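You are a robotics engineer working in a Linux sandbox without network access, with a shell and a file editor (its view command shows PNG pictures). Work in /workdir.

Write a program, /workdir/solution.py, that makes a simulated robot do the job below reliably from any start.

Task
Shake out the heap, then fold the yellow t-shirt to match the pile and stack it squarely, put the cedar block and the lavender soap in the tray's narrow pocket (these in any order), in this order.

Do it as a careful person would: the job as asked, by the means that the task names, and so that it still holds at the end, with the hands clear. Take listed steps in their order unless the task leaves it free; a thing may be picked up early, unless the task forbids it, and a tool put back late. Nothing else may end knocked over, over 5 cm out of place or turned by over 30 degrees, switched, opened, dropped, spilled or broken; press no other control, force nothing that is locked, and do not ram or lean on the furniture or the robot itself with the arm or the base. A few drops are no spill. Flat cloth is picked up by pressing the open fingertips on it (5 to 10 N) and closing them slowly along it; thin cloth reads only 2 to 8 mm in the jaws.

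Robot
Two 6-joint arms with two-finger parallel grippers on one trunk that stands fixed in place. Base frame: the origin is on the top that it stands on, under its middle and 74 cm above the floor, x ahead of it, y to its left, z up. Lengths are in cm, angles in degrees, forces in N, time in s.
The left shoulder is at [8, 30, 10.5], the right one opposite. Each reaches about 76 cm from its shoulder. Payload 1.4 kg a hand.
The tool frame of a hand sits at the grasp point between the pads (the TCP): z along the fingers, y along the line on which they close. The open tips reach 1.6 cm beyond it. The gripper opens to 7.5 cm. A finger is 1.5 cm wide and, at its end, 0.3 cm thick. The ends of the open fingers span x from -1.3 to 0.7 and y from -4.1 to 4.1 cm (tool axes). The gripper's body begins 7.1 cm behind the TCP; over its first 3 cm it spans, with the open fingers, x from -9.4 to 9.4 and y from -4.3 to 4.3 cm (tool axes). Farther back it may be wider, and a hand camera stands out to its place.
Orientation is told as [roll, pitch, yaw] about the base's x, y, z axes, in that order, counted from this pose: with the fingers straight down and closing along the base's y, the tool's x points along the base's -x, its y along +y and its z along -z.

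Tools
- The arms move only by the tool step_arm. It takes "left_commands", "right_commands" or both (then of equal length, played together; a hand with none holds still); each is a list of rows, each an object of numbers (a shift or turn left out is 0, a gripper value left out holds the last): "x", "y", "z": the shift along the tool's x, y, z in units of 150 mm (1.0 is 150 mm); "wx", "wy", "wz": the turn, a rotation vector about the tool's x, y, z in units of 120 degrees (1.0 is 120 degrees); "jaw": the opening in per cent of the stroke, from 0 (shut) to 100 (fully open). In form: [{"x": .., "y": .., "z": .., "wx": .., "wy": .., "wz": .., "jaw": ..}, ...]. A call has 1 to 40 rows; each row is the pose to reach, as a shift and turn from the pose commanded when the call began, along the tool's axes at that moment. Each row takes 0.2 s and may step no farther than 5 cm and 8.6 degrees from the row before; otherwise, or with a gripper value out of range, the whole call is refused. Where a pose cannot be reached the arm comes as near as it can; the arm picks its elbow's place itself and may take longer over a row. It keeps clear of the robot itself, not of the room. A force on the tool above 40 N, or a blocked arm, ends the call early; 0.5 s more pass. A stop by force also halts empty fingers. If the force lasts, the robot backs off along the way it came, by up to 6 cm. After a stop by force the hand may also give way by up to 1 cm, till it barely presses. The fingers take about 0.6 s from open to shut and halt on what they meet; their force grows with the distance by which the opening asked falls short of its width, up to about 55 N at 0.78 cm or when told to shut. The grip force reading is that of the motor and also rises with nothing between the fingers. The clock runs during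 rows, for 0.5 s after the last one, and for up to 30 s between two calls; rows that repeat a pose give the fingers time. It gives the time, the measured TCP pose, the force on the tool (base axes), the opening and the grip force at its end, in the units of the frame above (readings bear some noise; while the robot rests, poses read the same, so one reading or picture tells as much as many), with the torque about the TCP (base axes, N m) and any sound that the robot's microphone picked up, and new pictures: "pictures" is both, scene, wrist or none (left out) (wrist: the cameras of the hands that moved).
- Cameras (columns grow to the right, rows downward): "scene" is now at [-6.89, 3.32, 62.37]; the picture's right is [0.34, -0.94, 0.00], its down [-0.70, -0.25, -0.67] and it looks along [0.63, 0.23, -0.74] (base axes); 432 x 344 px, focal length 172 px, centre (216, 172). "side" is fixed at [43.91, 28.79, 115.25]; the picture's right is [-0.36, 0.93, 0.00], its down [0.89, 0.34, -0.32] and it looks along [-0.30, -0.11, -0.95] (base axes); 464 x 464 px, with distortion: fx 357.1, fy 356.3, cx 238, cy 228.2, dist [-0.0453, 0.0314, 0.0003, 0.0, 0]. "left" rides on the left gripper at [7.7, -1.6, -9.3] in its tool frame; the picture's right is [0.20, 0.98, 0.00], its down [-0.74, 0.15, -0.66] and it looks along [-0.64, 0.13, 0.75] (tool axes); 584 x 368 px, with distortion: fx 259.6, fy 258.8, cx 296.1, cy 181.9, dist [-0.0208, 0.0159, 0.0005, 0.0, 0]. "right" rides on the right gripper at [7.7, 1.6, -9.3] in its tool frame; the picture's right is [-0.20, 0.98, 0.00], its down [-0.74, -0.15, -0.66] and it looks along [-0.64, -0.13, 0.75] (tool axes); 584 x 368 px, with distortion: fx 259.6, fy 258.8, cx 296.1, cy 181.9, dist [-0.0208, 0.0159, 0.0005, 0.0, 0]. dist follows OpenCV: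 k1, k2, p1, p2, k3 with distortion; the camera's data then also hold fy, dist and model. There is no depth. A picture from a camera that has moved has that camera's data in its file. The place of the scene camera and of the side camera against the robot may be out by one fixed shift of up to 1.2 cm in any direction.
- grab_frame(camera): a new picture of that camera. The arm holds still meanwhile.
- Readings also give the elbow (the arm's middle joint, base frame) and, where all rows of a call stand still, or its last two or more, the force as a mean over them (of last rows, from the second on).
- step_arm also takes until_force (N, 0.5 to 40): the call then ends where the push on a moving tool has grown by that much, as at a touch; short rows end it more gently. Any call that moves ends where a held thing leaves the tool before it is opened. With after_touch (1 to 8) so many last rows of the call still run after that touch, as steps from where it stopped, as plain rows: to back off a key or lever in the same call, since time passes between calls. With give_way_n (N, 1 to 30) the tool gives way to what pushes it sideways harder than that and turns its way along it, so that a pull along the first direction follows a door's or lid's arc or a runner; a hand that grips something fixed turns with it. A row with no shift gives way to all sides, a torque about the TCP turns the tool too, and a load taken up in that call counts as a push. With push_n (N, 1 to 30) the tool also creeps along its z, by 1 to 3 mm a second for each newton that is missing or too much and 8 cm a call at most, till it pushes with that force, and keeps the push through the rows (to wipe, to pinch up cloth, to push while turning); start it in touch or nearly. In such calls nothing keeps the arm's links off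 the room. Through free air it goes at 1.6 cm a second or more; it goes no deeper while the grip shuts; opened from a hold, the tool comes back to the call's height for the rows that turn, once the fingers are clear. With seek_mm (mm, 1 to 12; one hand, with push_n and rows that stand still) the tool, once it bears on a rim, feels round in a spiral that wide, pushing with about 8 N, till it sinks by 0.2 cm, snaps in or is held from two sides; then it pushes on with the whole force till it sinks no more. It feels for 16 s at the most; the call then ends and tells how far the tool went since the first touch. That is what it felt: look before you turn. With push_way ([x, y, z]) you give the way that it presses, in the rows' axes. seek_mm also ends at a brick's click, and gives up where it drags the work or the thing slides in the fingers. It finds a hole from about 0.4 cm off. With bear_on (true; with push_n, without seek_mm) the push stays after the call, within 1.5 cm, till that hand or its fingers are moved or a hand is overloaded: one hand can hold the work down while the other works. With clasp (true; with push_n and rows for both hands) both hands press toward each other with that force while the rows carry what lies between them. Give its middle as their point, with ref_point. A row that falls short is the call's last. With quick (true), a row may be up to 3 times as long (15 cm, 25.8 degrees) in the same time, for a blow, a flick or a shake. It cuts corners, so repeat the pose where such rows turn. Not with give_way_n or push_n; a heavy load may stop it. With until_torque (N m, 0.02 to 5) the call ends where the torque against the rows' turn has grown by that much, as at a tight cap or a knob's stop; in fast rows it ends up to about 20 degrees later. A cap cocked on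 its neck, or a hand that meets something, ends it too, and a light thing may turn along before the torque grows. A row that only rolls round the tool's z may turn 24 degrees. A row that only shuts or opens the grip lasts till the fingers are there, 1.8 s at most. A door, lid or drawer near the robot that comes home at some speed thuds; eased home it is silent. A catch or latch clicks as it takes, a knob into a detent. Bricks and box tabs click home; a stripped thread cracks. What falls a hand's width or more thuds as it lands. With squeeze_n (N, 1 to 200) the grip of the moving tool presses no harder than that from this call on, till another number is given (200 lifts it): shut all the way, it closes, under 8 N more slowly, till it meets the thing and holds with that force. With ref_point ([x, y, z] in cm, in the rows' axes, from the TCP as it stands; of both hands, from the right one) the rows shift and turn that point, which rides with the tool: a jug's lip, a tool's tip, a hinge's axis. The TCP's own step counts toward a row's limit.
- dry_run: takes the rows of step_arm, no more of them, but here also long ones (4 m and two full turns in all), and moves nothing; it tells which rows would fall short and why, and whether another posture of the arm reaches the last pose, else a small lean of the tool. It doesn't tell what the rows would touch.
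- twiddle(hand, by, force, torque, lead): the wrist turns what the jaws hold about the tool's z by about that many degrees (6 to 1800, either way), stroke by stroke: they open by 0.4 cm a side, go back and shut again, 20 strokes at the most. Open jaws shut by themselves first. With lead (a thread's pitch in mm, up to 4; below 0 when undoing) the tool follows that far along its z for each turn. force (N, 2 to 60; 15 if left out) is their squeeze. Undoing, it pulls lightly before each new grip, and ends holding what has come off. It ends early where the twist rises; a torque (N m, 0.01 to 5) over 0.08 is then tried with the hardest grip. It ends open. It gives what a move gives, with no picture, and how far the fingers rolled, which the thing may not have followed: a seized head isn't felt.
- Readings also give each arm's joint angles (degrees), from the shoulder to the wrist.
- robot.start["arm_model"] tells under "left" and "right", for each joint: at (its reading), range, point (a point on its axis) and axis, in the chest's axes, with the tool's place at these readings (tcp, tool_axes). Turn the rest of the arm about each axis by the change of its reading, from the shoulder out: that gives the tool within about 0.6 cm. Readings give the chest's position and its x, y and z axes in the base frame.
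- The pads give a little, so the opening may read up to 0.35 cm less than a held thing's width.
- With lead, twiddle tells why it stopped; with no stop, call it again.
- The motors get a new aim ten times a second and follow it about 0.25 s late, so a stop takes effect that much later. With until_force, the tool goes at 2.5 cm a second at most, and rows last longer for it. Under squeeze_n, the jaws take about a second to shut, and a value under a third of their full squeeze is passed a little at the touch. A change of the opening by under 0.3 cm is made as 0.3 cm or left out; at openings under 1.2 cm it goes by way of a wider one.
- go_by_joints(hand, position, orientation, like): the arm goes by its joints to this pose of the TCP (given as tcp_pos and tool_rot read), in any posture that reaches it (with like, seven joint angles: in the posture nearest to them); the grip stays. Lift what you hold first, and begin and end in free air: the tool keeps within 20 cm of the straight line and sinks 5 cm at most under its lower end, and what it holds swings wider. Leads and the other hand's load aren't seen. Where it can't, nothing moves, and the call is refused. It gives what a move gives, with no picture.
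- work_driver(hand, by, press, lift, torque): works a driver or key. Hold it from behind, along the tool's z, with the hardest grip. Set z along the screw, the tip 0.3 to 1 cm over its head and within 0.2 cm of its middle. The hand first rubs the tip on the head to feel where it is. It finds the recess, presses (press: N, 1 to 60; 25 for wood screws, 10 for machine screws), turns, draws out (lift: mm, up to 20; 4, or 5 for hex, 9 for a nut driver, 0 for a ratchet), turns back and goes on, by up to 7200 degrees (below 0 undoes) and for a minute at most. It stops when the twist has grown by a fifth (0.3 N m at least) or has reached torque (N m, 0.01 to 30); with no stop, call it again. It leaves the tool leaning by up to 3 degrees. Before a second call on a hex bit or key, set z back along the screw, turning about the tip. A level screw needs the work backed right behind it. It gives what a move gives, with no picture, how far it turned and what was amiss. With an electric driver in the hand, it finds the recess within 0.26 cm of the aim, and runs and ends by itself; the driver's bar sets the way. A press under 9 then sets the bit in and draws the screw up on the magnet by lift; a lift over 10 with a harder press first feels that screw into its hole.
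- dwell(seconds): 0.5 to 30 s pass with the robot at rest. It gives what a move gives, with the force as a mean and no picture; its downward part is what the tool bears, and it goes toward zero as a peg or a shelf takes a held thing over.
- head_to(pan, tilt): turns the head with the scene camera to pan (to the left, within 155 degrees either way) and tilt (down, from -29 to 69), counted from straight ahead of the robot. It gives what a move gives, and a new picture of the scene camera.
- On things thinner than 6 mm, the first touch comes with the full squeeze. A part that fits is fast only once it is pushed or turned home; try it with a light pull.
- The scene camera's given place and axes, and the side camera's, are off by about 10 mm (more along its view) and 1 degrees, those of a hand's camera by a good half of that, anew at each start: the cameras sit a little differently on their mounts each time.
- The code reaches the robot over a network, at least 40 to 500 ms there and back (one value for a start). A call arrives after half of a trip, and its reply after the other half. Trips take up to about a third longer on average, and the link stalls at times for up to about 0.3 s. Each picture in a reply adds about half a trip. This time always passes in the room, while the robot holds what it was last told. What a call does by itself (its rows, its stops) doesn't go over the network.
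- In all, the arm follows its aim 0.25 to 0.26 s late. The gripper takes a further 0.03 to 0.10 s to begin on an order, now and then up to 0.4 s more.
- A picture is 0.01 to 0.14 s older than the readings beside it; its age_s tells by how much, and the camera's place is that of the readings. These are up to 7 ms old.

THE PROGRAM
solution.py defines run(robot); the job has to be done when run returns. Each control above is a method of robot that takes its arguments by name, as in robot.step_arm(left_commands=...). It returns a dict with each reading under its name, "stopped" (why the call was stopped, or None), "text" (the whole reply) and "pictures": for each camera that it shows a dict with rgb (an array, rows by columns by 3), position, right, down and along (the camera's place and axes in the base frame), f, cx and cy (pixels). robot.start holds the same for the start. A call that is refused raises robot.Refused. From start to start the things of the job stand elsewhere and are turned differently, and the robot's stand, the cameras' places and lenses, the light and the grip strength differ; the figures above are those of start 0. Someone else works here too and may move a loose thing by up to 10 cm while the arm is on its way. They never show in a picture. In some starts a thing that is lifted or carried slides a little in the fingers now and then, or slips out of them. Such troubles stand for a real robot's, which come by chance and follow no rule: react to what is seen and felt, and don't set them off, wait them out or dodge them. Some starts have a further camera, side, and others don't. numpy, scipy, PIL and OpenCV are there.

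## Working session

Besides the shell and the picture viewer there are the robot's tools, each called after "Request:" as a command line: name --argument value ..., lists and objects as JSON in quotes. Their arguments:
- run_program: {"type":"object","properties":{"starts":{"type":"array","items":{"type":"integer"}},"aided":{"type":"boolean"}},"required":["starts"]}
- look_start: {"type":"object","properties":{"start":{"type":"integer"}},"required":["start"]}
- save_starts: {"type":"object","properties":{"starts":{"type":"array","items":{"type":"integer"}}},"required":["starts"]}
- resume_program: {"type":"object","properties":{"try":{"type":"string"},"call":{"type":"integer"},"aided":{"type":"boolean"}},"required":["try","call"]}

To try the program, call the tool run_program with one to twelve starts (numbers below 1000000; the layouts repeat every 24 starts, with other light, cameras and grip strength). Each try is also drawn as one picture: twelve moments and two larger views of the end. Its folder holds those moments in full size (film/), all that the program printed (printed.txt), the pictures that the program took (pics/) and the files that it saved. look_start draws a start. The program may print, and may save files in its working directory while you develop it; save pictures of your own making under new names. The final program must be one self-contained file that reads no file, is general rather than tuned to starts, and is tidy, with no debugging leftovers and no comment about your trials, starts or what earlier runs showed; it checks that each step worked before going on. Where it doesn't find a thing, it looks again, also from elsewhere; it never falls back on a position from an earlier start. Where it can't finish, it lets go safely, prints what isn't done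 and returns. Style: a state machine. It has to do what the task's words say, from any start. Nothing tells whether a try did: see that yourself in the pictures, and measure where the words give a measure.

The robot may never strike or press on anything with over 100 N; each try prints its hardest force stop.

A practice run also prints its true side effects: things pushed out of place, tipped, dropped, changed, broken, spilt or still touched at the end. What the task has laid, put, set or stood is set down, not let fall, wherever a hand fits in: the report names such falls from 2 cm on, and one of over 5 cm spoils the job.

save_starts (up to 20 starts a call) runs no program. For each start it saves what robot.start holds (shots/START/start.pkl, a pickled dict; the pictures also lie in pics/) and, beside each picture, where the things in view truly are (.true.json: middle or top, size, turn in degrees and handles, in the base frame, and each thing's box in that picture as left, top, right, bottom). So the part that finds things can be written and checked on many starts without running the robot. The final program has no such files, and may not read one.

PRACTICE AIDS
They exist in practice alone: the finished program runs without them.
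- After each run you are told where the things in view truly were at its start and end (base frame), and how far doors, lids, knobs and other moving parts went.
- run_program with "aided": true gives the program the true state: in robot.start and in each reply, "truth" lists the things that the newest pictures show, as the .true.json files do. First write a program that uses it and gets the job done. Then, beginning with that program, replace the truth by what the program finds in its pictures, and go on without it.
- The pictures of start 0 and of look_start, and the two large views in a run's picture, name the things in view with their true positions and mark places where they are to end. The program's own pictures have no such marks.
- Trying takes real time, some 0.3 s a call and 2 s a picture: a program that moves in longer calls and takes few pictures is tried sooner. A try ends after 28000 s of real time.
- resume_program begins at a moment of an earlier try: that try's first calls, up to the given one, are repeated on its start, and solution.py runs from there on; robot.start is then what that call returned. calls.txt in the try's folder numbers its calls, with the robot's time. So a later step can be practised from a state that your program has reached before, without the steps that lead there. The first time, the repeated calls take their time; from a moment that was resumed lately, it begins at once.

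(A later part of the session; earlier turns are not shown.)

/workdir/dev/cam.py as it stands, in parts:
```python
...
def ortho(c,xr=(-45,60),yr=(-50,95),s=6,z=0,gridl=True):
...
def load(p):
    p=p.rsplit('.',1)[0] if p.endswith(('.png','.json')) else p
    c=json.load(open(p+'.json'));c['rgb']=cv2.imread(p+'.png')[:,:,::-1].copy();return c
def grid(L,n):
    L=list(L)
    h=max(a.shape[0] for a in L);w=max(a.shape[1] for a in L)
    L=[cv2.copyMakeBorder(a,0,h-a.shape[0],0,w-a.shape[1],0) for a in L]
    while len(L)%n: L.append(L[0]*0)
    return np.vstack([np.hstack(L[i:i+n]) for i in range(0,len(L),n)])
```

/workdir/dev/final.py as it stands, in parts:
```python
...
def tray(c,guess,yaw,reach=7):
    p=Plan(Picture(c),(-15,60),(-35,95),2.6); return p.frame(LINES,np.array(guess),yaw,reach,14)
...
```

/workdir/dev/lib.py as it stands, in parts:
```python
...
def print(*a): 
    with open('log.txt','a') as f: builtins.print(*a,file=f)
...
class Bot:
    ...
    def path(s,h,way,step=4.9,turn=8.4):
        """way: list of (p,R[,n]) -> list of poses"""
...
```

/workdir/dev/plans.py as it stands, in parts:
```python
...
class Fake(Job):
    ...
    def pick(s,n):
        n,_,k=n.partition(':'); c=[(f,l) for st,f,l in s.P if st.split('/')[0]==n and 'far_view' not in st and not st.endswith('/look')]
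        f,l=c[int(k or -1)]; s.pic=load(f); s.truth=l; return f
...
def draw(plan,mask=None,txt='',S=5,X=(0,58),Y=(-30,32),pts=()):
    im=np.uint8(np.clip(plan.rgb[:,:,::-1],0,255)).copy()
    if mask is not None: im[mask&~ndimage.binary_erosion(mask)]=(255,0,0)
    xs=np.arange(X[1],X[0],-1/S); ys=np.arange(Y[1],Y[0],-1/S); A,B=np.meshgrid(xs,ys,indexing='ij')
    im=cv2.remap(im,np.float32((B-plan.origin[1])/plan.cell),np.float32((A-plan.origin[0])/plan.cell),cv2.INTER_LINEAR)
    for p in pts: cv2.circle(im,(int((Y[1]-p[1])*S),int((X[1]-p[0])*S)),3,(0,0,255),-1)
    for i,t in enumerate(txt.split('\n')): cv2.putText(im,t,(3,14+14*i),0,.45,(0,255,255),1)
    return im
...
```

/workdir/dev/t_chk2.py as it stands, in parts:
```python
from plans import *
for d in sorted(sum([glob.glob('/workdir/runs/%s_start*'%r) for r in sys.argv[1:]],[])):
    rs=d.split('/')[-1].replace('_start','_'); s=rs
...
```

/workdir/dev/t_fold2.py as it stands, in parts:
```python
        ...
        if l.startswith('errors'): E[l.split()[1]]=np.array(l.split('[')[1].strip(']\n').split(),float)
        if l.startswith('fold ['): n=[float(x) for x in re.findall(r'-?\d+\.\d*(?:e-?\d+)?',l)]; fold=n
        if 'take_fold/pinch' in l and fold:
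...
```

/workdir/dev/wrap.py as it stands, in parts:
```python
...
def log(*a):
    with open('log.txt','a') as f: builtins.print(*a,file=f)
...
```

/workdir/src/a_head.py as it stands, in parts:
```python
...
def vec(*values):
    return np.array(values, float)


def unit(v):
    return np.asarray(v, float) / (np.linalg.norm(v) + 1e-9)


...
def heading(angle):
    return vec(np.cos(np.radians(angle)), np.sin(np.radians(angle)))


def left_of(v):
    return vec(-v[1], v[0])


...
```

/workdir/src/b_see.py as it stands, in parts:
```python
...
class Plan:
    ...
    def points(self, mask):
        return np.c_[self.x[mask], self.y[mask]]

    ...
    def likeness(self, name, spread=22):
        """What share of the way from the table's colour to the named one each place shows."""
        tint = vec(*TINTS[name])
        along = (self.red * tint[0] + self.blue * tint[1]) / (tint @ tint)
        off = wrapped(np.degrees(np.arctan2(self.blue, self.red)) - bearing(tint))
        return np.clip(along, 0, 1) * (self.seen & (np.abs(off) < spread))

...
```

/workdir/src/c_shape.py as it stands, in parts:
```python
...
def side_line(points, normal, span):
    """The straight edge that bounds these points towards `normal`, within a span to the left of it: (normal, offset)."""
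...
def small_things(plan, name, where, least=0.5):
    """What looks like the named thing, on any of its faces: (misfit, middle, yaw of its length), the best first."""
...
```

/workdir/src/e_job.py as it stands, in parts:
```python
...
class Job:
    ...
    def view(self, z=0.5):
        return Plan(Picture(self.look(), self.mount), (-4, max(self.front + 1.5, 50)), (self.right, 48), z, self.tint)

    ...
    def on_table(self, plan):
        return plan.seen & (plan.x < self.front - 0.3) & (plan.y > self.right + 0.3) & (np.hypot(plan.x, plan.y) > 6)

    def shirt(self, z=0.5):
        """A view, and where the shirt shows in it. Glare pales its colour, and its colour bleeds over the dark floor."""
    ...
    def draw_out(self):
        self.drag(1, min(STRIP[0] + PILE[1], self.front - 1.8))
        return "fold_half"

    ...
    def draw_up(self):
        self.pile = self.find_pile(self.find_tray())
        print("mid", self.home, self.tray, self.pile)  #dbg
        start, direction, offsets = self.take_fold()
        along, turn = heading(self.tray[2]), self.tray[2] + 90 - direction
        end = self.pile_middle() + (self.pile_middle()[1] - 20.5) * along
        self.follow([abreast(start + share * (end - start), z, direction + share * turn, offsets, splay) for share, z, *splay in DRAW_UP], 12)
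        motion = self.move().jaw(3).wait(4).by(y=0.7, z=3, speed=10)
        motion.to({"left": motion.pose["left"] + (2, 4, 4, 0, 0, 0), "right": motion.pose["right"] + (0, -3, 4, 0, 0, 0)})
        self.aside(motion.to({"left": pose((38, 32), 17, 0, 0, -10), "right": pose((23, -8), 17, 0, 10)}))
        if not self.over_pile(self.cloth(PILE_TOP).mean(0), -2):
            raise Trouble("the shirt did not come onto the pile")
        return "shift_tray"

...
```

```bash
cd /workdir/dev; cat states.py; grep -n "" ../runs/050_start533/log.txt | sed -n '25,100p' | sed -E 's/t=[0-9.]+ real=[0-9]+//; s/F\[[^]]*\]//g; s/([0-9]\.[0-9])[0-9]{3,}/\1/g; s/ +/ /g' | cut -c1-170 | grep -v "head \|   shirt"
```

```text
"""states.py RUN state[:k],state.. starts... -> out/a.png ; side picture after the k-th (default last) scene picture of a state. env S (scale), X, Y (ranges), Z, T (transpose), N"""
import sys,glob,re,os
from cam import *
run,names=sys.argv[1],sys.argv[2].split(',');E=os.environ.get;S=float(E('S',4.6));X=eval(E('X','4,54'));Y=eval(E('Y','-30,28'))
def pics(s):
    d=glob.glob(f'/workdir/runs/{run}_start{s}')[0]; F=sorted(glob.glob(d+'/pics/*_side.png'))[1:]; out=[]; last=None
    for l in open(d+'/log.txt'):
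        m=re.match(r'\[\d+\] \w+ (\S+)',l)
        if m: last=m[1]
        if l.startswith('   shirt') and len(out)<len(F): out.append((last,F[len(out)]))
    return out
rows=[]
for s in sys.argv[3:]:
    P=pics(s); row=[]
    for n in names:
        n,_,k=n.partition(':'); c=[f for st,f in P if st.split('/')[0]==n and 'far_view' not in st and not st.endswith('/look')]
        try: f=c[int(k or -1)]
        except IndexError: f=None
        a=ortho(load(f),xr=X,yr=Y,s=S,gridl=False,z=float(E('Z',0))) if f else np.zeros((10,10,3),np.uint8)
        if f: cv2.putText(a,f'{s} {n} {f.split("/")[-1][:3]}',(3,14),0,.45,(0,255,255),1)
        row.append(a)
    rows.append(row)
L=sum(rows,[]) ; n=int(E('N',0)) or len(names)
cv2.imwrite('/workdir/out/a.png',grid(L,n))
25:[24] step clear_area/take | r [24.5,-41.6,14.8] [0,0,3] o7.51 g0
26:take soap [ 22.3 -19.7] 116 [-64. 0. 0.]
27:[27] step clear_area/take | r [21.9,-19.9,1.7] [0,0,-60] o3.35 g33
28:[29] step clear_area/put/bring | r [30.2,-34.8,2.1] [0,0,3] o3.35 g34
29:[30] step clear_area/put/let_go/aside | r [24.0,-41.3,14.1] [0,1,3] o5.35 g0
30:[31] step clear_area | r [24.0,-41.3,14.1] [0,1,3] o5.35 g0
31:[32] step take_right_sleeve/grip_pose | r [24.1,-41.4,14.5] [0,0,3] o5.05 g0
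32:[34] step take_right_sleeve/pinch | r [28.2,-9.2,1.9] [7,-1,52] o0.19 g57
33:[35] step take_right_sleeve/carry | r [30.0,-14.9,3.2] [7,0,52] o0.19 g57
34: shirt [[[30.5,0.6,0.1],[23.5,0.2,0.2],[18.3,10.8,0.1],[29.6,-13.6,0.3]],'neck',[14.4,1.5,0.6],'open',0.24,'top',10.6]
35:tip [18.0 11.4 ] 73.3 101.6
36:[37] step take_left_sleeve/grip_pose | l [24.0,41.7,14.9] [0,0,3] o5.0 g0
37:[39] step take_left_sleeve/pinch | l [18.5,10.8,1.6] [-7,1,14] o0.16 g57
38:[40] step shake_out/carry STOP:stopped in row 14 (left hand): the held thing left the tool; the commanded pose is now the measured one | l [49.2,26.8,35.1] [24,-44,-37
39:shake_out: a hand fell short of its way
40:[41] step recover | l [24.4,27.0,8.2] [1,-1,-36] o0.0 g44 | r [24.9,-16.7,8.2] [-1,-1,42] o0.19 g57
41:[42] step recover | l [24.1,27.2,7.9] [0,0,-36] o2.51 g0 | r [24.8,-16.8,7.9] [-1,0,42] o2.7 g0
42:[43] step recover/retreat | l [23.8,27.3,10.4] [0,1,-36] o2.51 g0 | r [24.4,-17.0,10.4] [-1,1,42] o2.7 g0
43:[44] step recover/retreat | l [23.9,41.9,14.6] [1,0,3] o2.51 g0
44:[45] go_b recover/retreat | l [23.9,41.9,14.6] [1,0,3] o2.51 g0
45:[46] step recover/retreat | r [24.4,-17.0,10.5] [-1,1,42] o2.7 g0
46:[47] step recover/retreat | r [24.4,-41.6,14.5] [0,0,3] o2.7 g0
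47:[48] go_b recover/retreat | r [24.2,-41.5,14.6] [0,0,3] o2.7 g0
48: shirt [[[39.8,-15.4,3.1],[51.8,-23.3,-4.9],[48.6,-10.1,-4.0],[23.4,-15.7,5.5]],'neck',[29.2,-15.4,0.2],'open',0.3,'top',6.7]
49:[51] step take_right_sleeve/grip_pose | r [24.2,-41.5,14.7] [0,0,3] o5.0 g0
50:[53] step take_right_sleeve/pinch | r [20.0,-15.8,1.8] [-7,0,112] o0.51 g12
51:[54] step take_right_sleeve/pinch | r [19.7,-16.3,2.1] [-6,1,112] o0.46 g9
52:[55] step take_right_sleeve/carry | r [14.0,-17.9,5.2] [-6,0,113] o0.46 g9
53: shirt [[[35.4,-15.7,3.5],[50.6,-24.5,0.5],[47.9,-10.5,-1.0],[15.8,-15.2,3.8]],'neck',[26.4,-15.5,0.2],'open',0.32,'top',8.1]
54:tip [48.0 -9.1] 57.4 20.4
55:[57] step take_left_sleeve/grip_pose | l [23.9,41.9,14.8] [0,0,3] o5.0 g0
56:[59] step take_left_sleeve/pinch | l [47.6,-9.9,1.8] [-6,-32,-46] o0.27 g57
57:[60] step shake_out/carry | l [48.3,25.7,35.7] [22,-46,-38] o0.24 g57 | r [48.6,-15.9,35.2] [-17,-51,42] o0.43 g8
58:[61] step shake_out/carry | l [18.6,24.7,11.5] [-2,1,33] o0.24 g56 | r [15.8,-17.4,10.5] [20,-28,-12] o0.41 g7
59:[62] step shake_out/aside | l [24.3,42.1,15.4] [0,0,3] o4.02 g0
60: shirt [[[34.8,-15.8,0.2],[32.4,15.2,1.3],[15.6,18.3,0.6],[15.8,-19.4,5.5]],'neck',[10.5,-1.7,0.2],'open',0.5,'top',11.1]
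61:[64] step take_hem/grip_pose | l [24.2,42.0,15.1] [0,0,3] o5.02 g0
62:corner [ 34.8 -15.4] -34.8 [ 33.4 -14.5 0.7 -79.8 20.
63: -6. ]
64:[66] step take_hem/pinch | l [33.2,-14.2,2.1] [-6,-21,-77] o0.3 g57
65:[67] step spread/carry | l [50.8,18.1,28.2] [-8,-40,-5] o0.3 g57 | r [50.8,-10.2,35.9] [-46,-33,88] o0.24 g57
66:[68] step spread/carry | l [18.3,18.4,2.6] [-3,0,-7] o0.3 g57 | r [10.6,-10.7,2.7] [0,-5,73] o0.24 g57
67: shirt [[[18.5,17.7,0.6],[42.1,19.6,0.2],[47.5,-12.7,-0.2],[13.2,-8.0,2.8]],'neck',[26.1,-12.7,0.2],'open',0.76,'top',4.1]
68:spread 18.0 38.75 48.25 840.4
69:[70] step fold_near/follow/carry | l [28.1,18.2,2.7] [-6,17,-8] o0.3 g57 | r [36.5,-10.2,3.1] [19,4,73] o0.24 g58
70:[71] step fold_near/let_go/aside | l [24.0,41.4,14.9] [0,1,3] o3.0 g0 | r [24.8,-41.9,14.7] [0,0,3] o3.05 g0
71: shirt [[[26.7,18.8,0.6],[41.7,19.5,0.2],[47.4,-12.7,-0.1],[40.0,-10.4,0.9]],'neck',[26.1,-12.8,0.2],'open',0.53,'top',4.3]
72:drag {'left': array([23.9, 18.9, 0.7 , 1.9, 0. ,
73: -6. ]), 'right': array([ 25.1, -15.6, 0.7 , 1.9,
74: 0. , 6. ])} {'left': array([13.5, 14.7, 2.6, 0. , 0. , 0. ]), 'right': array([ 13.5 , -19.9, 2.6 , 0. ,
75: 0. , 0. ])}
76:[73] step draw_in/drag/pinch | l [24.4,18.7,1.8] [-8,0,5] o0.38 g57 | r [25.7,-15.0,2.1] [10,-1,5] o0.3 g58
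77:[74] step draw_in/drag/carry | l [14.6,14.5,2.4] [-2,-1,3] o0.38 g57 | r [14.4,-19.8,2.7] [2,-2,3] o0.3 g57
78:[75] step draw_in/drag/let_go/aside | l [24.4,41.9,15.2] [1,0,3] o2.97 g0 | r [24.4,-41.1,14.6] [-1,0,3] o3.0 g0
79: shirt [[[16.8,14.7,0.7],[31.1,15.4,0.2],[36.3,-17.1,0.2],[28.9,-14.7,1.3]],'neck',[14.9,-17.2,0.2],'open',0.53,'top',4.0]
80:far left [31.7 15.1] 1.9
81:far right [ 37.3 -16.9] 7.3
82:[77] step fold_far/pinch | r [37.0,-16.1,1.7] [6,0,93] o0.22 g57
83:[78] step fold_far/follow/carry | r [24.4,-16.3,2.8] [-19,0,94] o0.22 g57
84:[79] step fold_far/let_go/aside | r [24.3,-41.1,14.7] [0,0,3] o3.0 g0
85: shirt [[[16.8,14.6,0.6],[31.2,15.5,0.2],[25.0,-16.8,2.2],[29.4,-14.6,1.4]],'neck',[16.3,-17.4,0.2],'open',0.48,'top',4.7]
86:far left [31.9 15.2] 2.1
87:[81] step fold_far/pinch | l [31.1,14.6,1.9] [-6,0,-85] o0.24 g57
88:[82] step fold_far/follow/carry | l [25.0,14.2,2.7] [19,0,-85] o0.24 g58
89:[83] step fold_far/let_go/aside | l [24.0,42.1,14.8] [1,0,4] o3.02 g0
90: shirt [[[18.6,15.8,0.6],[24.6,14.0,2.4],[25.2,-16.6,2.3],[29.5,-14.5,1.4]],'neck',[16.2,-17.0,0.2],'open',0.45,'top',4.8]
91:far left [27.7 15.4] -3.3
92:far right [ 31.3 -12.7 ] 0.4
93:drag {'left': array([26.2, 14.8, 0.7 , 5.8, 0. ,
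94: -6. ]), 'right': array([ 29.8, -19.9, 0.7 , 5.8,
95: 0. , 6. ])} {'left': array([34.9, 14.7, 2.6, 0. , 0. , 0. ]), 'right': array([ 34.9 , -20.1, 2.6 , 0. ,
96: 0. , 0. ])}
97:[85] step draw_out/drag/pinch | l [26.5,14.6,1.8] [-8,0,9] o0.32 g57 | r [30.1,-19.6,1.9] [8,-1,9] o0.32 g58
98:[86] step draw_out/drag/carry | l [34.5,14.4,2.7] [-1,0,3] o0.32 g57 | r [34.7,-20.0,2.7] [1,0,4] o0.32 g57
99:[87] step draw_out/drag/let_go/aside | l [24.9,41.5,14.7] [0,0,4] o3.02 g0 | r [24.4,-41.7,14.8] [-1,0,3] o3.02 g0
100: shirt [[[27.4,16.8,0.6],[32.7,13.6,3.0],[30.2,-16.3,2.2],[34.5,-14.7,1.2]],'neck',[20.9,-15.3,0.2],'open',0.45,'top',4.8]
```

```bash
cd /workdir/dev; rm -f ../out/a.png; cat > t_pk.py <<'E'
"""t_pk.py RUN starts : packet after fold_half, on the pile, and after the roll (side camera, contrast raised)"""
import sys,glob,re
from cam import *
run=sys.argv[1]
def pics(s):
    d=f'/workdir/runs/{run}_start{s}'; F=sorted(glob.glob(d+'/pics/*_side.png'))[1:]; out=[]; last=None
    for l in open(d+'/log.txt'):
        m=re.match(r'\[\d+\] \w+ (\S+)',l)
        if m: last=m[1]
        if l.startswith('   shirt') and len(out)<len(F): out.append((last,F[len(out)]))
    return out
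L=[]
for s in sys.argv[2:]:
    P=pics(s)
    for n,z,Y in (('fold_half',1.2,(-30,-2)),('shift_tray',5.6,(-26,2)),('stack',5.6,(-24,4))):
        c=[f for st,f in P if st.split('/')[0]==n and 'far_view' not in st and not st.endswith('/look')]
        if not c: L.append(np.zeros((9,9,3),np.uint8)); continue
        a=ortho(load(c[-1]),xr=(13,42),yr=Y,s=9,gridl=False,z=z).astype(np.float32)
        g=cv2.GaussianBlur(a,(0,0),14); a=np.uint8(np.clip(a+1.6*(a-g).mean(2,keepdims=True),0,255))
        cv2.putText(a,f'{s} {n}',(3,14),0,.45,(0,255,255),1); L.append(a)
cv2.imwrite('/workdir/out/a.png',grid(L,6))
E
python3 t_pk.py 050 490 513 523 506 519 547 534 528 529 531; grep -h "take_left_sleeve/pinch" ../runs/04[0468]_start*/log.txt ../runs/050_start*/log.txt | grep -o " o0\.[0-9]*" | sort | uniq -c | tr '\n' ' '; echo; grep -h "take_right_sleeve/pinch" ../runs/04[0468]_start*/log.txt ../runs/050_start*/log.txt | grep -o " o0\.[0-9]*" | sort | uniq -c | tr '\n' ' '
```

```text
      1  o0.14       1  o0.16       1  o0.18       3  o0.2       4  o0.21       9  o0.22       2  o0.23       9  o0.24       1  o0.25       4  o0.27       4  o0.28       3  o0.29       4  o0.31       1  o0.32       1  o0.34       2  o0.35       1  o0.36       1  o0.4       1  o0.48       1  o0.56       1  o0.59 
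      4  o0.19       3  o0.2       3  o0.21      15  o0.22       6  o0.23       9  o0.24       2  o0.25       1  o0.27       1  o0.34       1  o0.35       2  o0.36       2  o0.38       2  o0.39       1  o0.46       1  o0.51 
```

View /workdir/out/a.png

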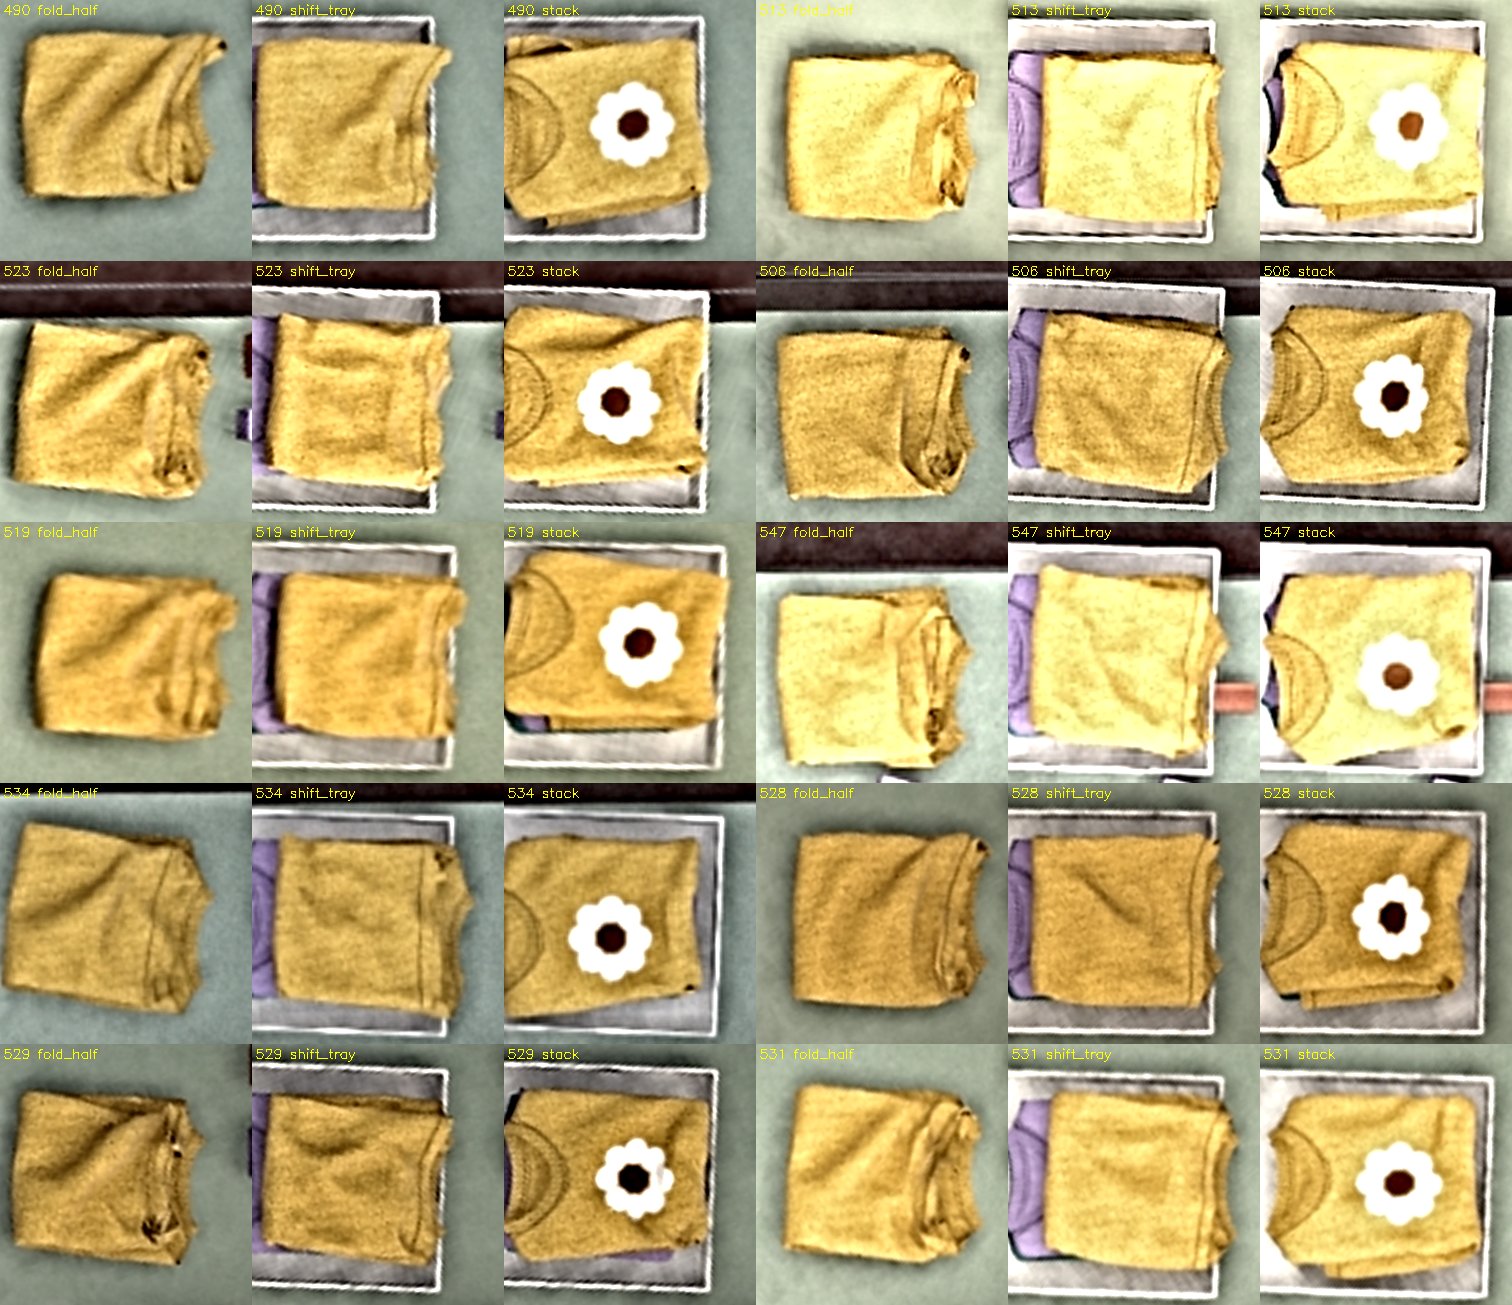

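```bash
cd /workdir/dev; cat > t_reg.py <<'E'
"""t_reg.py RUN.. : shift of the hem corners against the neck (+ = far) after each step, counted from a perfect fold"""
from plans import *
import ast
def tr(l):
    t=ast.literal_eval(l.strip()); return np.array(t[0]),np.array(t[2])
T=[]
for d in sorted(sum([glob.glob('/workdir/runs/%s_start*'%r) for r in sys.argv[1:]],[])):
    rs=d.split('/')[-1].replace('_start','_')
    try:
        j=Fake(rs); j.pick('draw_out'); C,N=tr(j.truth); plan,mask=j.shirt(1.0)
        P=plan.points(mask)
        near, far = side_line(P, vec(-1, 0), (-14, 16))[0], side_line(P, vec(1, 0), (-16, 14))[0]
        out=unit(far-near); al=left_of(out); a=P@al; c=P@out; lo,hi=np.quantile(a,(.002,.998))
        sd=lambda l,h: np.quantile(c[(a>l)&(a<h)],(.005,.995))
        s1,s3=sd(lo+5,lo+12),sd(hi-5,hi); n0=N[:2]@out-s1.mean(); h0=C[:2,:2]@out-s3.mean()
        log=open(d+'/log.txt').read(); row=[]
        m=re.findall(r'(?m)^near \[([^\]]*)\] \[([^\]]*)\]',log)[-1]; tray,mid=[np.array(x.split(),float) for x in m]; ax=heading(tray[2]+90)
        for st,o in (('fold_half',out),('shift_tray',ax),('stack',ax)):
            j.pick(st); C,N=tr(j.truth); row+=list((C[:2,:2]@o-h0)-(N[:2]@o-n0))
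            if st!='fold_half': row+=[(N[:2]-mid)@o-n0]
        sq=re.findall(r'(?m)^square (.*)',log)[-1]; v=[float(x) for x in re.findall(r'-?\d+\.\d*',sq)]
        op=re.findall(r'stack/take_fold/pinch .*?o(0\.\d+).*?o(0\.\d+)',log)[-1]
    except Exception as e: print(rs,'x',repr(e)[:50]); continue
    row+=[np.ptp(s1),np.ptp(s3),n0]+v[4:10]; T.append(row)
    F='half %4.1f %4.1f | up %4.1f %4.1f top %4.1f | roll %4.1f %4.1f top %4.1f | w %4.1f %4.1f neck %4.1f | sides %5.1f %4.1f, %5.1f %4.1f, %5.1f %4.1f'
    print(rs,F%tuple(row),*op)
T=np.array(T); print('median ',F%tuple(np.median(T,0))); print('sd     ',F%tuple(T.std(0)))
E
python3 t_reg.py 046 048 050
```

```text
046_432 half -0.6 -1.0 | up  0.9  2.4 top -2.9 | roll  0.5  3.6 top -2.1 | w 17.3 18.1 neck  1.4 | sides -11.8  9.0, -11.5  8.3, -10.3  7.5 0.43 0.48
046_434 x IndexError('list index out of range')
046_436 half  0.7 -1.0 | up  0.8 -0.3 top -0.5 | roll -0.2 -0.5 top  0.0 | w 18.3 16.8 neck -0.1 | sides -10.0  9.5, -10.1  9.2, -10.2  9.1 0.53 0.46
046_438 half  1.2  1.3 | up  0.5  1.1 top -0.8 | roll -0.3  0.7 top -0.1 | w 17.8 17.8 neck  0.5 | sides  -9.5 10.4,  -9.6  9.6,  -9.7  9.4 0.51 0.42
046_441 half  0.9 -3.0 | up  0.2 -0.9 top -0.2 | roll -1.4 -0.4 top  0.8 | w 17.3 17.5 neck  1.1 | sides  -8.5  9.7, -10.5  9.5,  -9.8  8.9 0.56 0.84
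046_445 half  2.2  0.5 | up  2.0  2.1 top -0.8 | roll  1.5  2.4 top  0.2 | w 17.8 16.9 neck  0.6 | sides  -8.9 10.0,  -8.6  9.2,  -9.0  8.6 0.51 0.34
046_457 half -0.3 -0.1 | up -0.4  1.8 top  0.7 | roll -1.2  3.0 top  1.3 | w 17.1 17.8 neck  1.6 | sides  -9.9 10.4, -10.4  9.9,  -9.9  8.7 0.62 0.34
046_459 half -0.1 -0.8 | up -0.0  0.0 top -0.6 | roll -0.5  0.8 top  1.4 | w 18.3 17.4 neck -0.1 | sides  -9.1 10.7,  -8.9 10.9,  -8.9  9.9 0.55 0.48
046_461 half  0.0 -0.3 | up  0.2  1.6 top -0.6 | roll -0.7  1.7 top  0.9 | w 17.1 17.8 neck  1.3 | sides  -8.6 10.6,  -8.8  9.7,  -9.1  8.6 0.55 0.36
046_463 half  0.5 -0.6 | up -0.0  0.3 top  0.1 | roll -1.1  1.2 top  0.7 | w 17.8 17.2 neck  0.6 | sides  -8.5 10.5,  -9.3 10.2,  -9.1  9.3 0.54 0.38
046_467 half -0.1 -0.8 | up  0.0  0.1 top -0.9 | roll -1.6  0.2 top  2.1 | w 17.2 17.0 neck  0.9 | sides  -7.8 10.6,  -8.7  9.9,  -9.0  8.8 0.65 0.34
046_475 half -0.2 -0.6 | up -0.9  0.1 top -0.0 | roll -2.0 -0.0 top  0.3 | w 18.5 18.0 neck -0.5 | sides -10.4  9.9, -10.6 10.2, -10.6 10.1 0.59 0.43
048_482 half  1.4  1.8 | up  1.0  1.8 top -1.0 | roll -0.0  1.8 top  0.5 | w 17.4 17.5 neck -0.8 | sides  -8.8 10.2,  -8.3 10.5,  -8.8 10.7 0.61 0.36
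048_488 half  0.5  0.1 | up -0.1  0.7 top -1.3 | roll -0.7  0.4 top -0.3 | w 17.8 17.5 neck  0.2 | sides -10.3  9.7,  -9.9  9.9,  -9.3  9.5 0.54 0.43
048_490 half -0.2  0.1 | up -0.5  0.9 top -0.4 | roll -2.6  0.4 top  0.4 | w 17.1 17.7 neck  1.6 | sides  -9.6 10.1, -10.2  9.8,  -9.2 10.1 0.51 0.39
048_492 half  0.4  0.2 | up  0.5  0.7 top -0.8 | roll  0.5  1.3 top -0.9 | w 18.0 17.5 neck -0.7 | sides -10.7  8.8,  -9.5  9.3,  -9.0  9.3 0.64 0.42
048_494 half  0.6 -1.0 | up  0.4  0.1 top -0.0 | roll -1.1  0.6 top  0.2 | w 18.3 17.5 neck  0.0 | sides  -9.6 10.2, -10.5 10.4, -10.4 10.1 0.51 0.43
048_497 half  1.4  1.0 | up  0.9  2.3 top -2.0 | roll -0.6  4.1 top -1.8 | w 17.8 18.0 neck  0.7 | sides -10.8  8.7, -10.6  9.2,  -9.5 10.1 0.53 0.46
048_506 half  1.8  1.1 | up  0.5  1.4 top -0.4 | roll  0.2  2.5 top -3.1 | w 18.0 18.4 neck -0.5 | sides -11.9  8.4, -11.9  8.4,  -9.1  8.4 0.5 0.36
048_513 x IndexError('list index out of range')
048_519 half  1.1 -0.5 | up  0.8 -0.0 top -0.8 | roll -1.8 -0.1 top  0.9 | w 17.5 17.7 neck  0.1 | sides  -8.7 10.2, -10.0  9.3,  -9.1  8.7 0.59 0.24
048_520 half  0.5  0.3 | up  0.5  1.6 top -1.3 | roll -0.7  2.2 top -0.1 | w 17.3 18.0 neck -0.3 | sides  -9.1  9.5,  -9.3  9.4,  -9.1  8.3 0.48 0.45
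048_523 x IndexError('list index out of range')
048_524 half  0.8 -0.6 | up  0.7  0.4 top -0.7 | roll -0.8  0.2 top  0.8 | w 18.0 17.0 neck -0.9 | sides  -9.3  9.7,  -9.5  9.5,  -9.0  9.9 0.55 0.36
050_490 half  0.5  1.0 | up  0.1  1.5 top -1.2 | roll -0.0  4.4 top -2.7 | w 16.8 18.0 neck  1.7 | sides -11.2  9.6, -11.9  8.8, -10.7  9.1 0.54 0.54
050_506 half -0.3 -0.9 | up -1.0  0.8 top -1.5 | roll -2.8  0.8 top -0.6 | w 17.6 18.0 neck  0.8 | sides -11.1  8.8, -11.4  8.8,  -9.8 10.0 0.57 0.36
050_513 half  0.6 -1.0 | up  0.3  0.1 top -1.1 | roll -0.6  0.3 top -0.1 | w 17.0 16.8 neck  1.7 | sides  -8.6  9.0, -10.8  9.4, -10.0  9.2 0.62 0.52
050_519 half -0.2 -0.5 | up -0.1 -0.0 top -1.0 | roll -2.1 -0.8 top  2.0 | w 17.5 17.2 neck  0.9 | sides  -8.7 10.6,  -9.0 10.1,  -8.9  9.4 0.56 0.36
050_523 half  0.3 -0.4 | up -0.3  0.7 top -1.4 | roll -2.6  1.1 top  0.4 | w 18.0 18.3 neck -1.3 | sides -10.6  9.9, -10.4  9.6,  -9.4  9.9 0.58 0.37
050_528 half -0.1 -0.6 | up -0.4  0.2 top -0.4 | roll -1.3  0.9 top  0.0 | w 17.4 18.8 neck  0.4 | sides -11.0  9.8, -10.6 10.0,  -9.7  9.8 0.56 0.32
050_529 half  0.8  0.6 | up  0.6  0.5 top -1.0 | roll -0.3  1.7 top -0.6 | w 17.8 16.5 neck -0.2 | sides -10.3  9.1,  -9.5  9.3,  -8.5  9.5 0.55 0.55
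050_530 half -0.2  1.0 | up  0.1  1.0 top -0.6 | roll -0.4  3.1 top -2.0 | w 20.3 19.3 neck -1.3 | sides -13.0  8.8, -12.3 10.0, -11.5 10.0 0.53 0.53
050_531 half  0.9 -0.2 | up  0.5  0.3 top -0.4 | roll -0.2  1.3 top -1.4 | w 18.2 17.5 neck  0.4 | sides -10.3  8.6, -12.1  8.7, -10.8  9.0 0.53 0.63
050_533 x IndexError('list index out of range')
050_534 half  0.3 -0.2 | up -0.0  0.6 top -1.1 | roll -0.8  1.6 top -1.7 | w 19.0 18.5 neck -1.6 | sides -12.4  9.0, -10.6  9.2,  -9.1  9.0 0.58 0.32
050_547 half -0.6  0.2 | up -1.5  0.4 top -1.0 | roll -1.9  0.8 top -1.7 | w 18.0 17.5 neck -2.9 | sides -13.0  8.0, -12.1  8.5, -10.6  9.0 0.61 0.61
median  half  0.5 -0.2 | up  0.2  0.6 top -0.8 | roll -0.7  1.0 top  0.0 | w 17.8 17.6 neck  0.3 | sides  -9.9  9.7, -10.3  9.5,  -9.4  9.3
sd      half  0.7  0.9 | up  0.7  0.8 top  0.6 | roll  1.0  1.3 top  1.3 | w  0.7  0.6 neck  1.1 | sides   1.3  0.7,   1.1  0.6,   0.7  0.7
```

```bash
cd /workdir/dev; cat t_lax.py; rm -f ../out/a.png; cat > /tmp/t3.py <<'E'
import sys; sys.path.insert(0,'/workdir/dev')
from plans import *
S=sorted(glob.glob('/workdir/runs/050_start547/pics/*_scene.png')); j=Fake('050_547'); L=[]
print(j.tint)
for f in (S[1],S[3],S[-3],S[-4]):
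    j.pic=load(f); plan=j.view(1.0); L.append(draw(plan,None,f[-13:],10,(4,36),(-34,0)))
j.pic=load(S[1]); plan=j.view(1.0)
for y in np.arange(-21,-13,0.75): print(y,' '.join('%3d,%3d,%3d'%tuple(plan.rgb[int((x+4)*4),int((y-plan.origin[1])*4)]) for x in np.arange(11.5,18.5,1)))
for f in (S[1],):
    j.pic=load(f); plan=j.view(1.0); where=j.on_table(plan)
    for c in (.5,.27): print(c,small_things(plan,'soap',where,c)[:3])
    for k in (plan.likeness('soap',20),plan.likeness('soap',90)):
        plan.rgb=np.dstack([k*255]*3); L.append(draw(plan,None,'',10,(4,36),(-34,0)))
cv2.imwrite('/workdir/out/a.png',grid(L,3))
E
python3 /tmp/t3.py
```

```text
from plans import *
for d in sorted(glob.glob('/workdir/runs/04[014]_start*')):
    rs=d.split('/')[-1].replace('_start','_')
    try: j=Fake(rs)
    except Exception as e: print(rs,'x',e); continue
    S,_=scenes(rs); j.pic=load(S[1]); plan=j.view(1.0); s=rs
    for name in THINGS:
        a=small_things(plan,name,j.on_table(plan),0.5); b=small_things(plan,name,j.on_table(plan),0.27)
        f=lambda L:[(round(float(m),1),p.round(1).tolist(),y) for m,p,y in L if m<3.5]
        if len(f(b))!=1 or len(f(a))!=1 or a[0][0]>1.8: s+=' | %s %s LAX %s'%(name,f(a),f(b))
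    if '|' in s: print(s)
[-0.19948727 -0.03116943]
-21.0 178,221,214 168,209,203 163,199,198 159,193,192 166,199,197 171,206,206 171,212,206
-20.25 174,216,210 164,200,202 222,232,245 232,240,249 232,234,248 189,209,222 164,204,198
-19.5 173,214,209 153,175,200 236,236,251 254,254,254 253,254,254 199,215,223 159,197,191
-18.75 175,216,210 152,173,200 240,240,250 254,254,254 254,254,254 205,219,224 152,189,184
-18.0 171,212,206 164,189,207 238,238,248 254,253,254 254,254,254 212,223,231 158,195,189
-17.25 173,215,209 174,203,216 232,232,247 254,254,254 254,254,254 226,234,246 157,194,188
-16.5 176,219,212 178,211,219 211,213,236 252,252,253 252,254,254 234,240,246 156,192,187
-15.75 179,222,216 172,208,210 192,193,214 250,251,253 254,254,254 238,242,249 162,198,195
-15.0 186,230,224 177,215,215 175,179,204 204,208,232 181,186,213 158,175,189 162,200,196
-14.25 193,238,232 183,224,220 157,185,196 160,188,196 160,193,195 164,202,198 174,216,209
-13.5 197,243,237 186,229,223 173,214,209 164,204,199 165,206,201 171,214,207 181,224,217
0.5 []
0.27 [(np.float64(2.3824451975026255), array([ 14.36947949, -17.25961653]), 70), (np.float64(17.901028504451116), array([  7.40111088, -29.17763622]), 108), (np.float64(46.034691484827334), array([ 8.22126131, 31.87818508]), 76)]
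```

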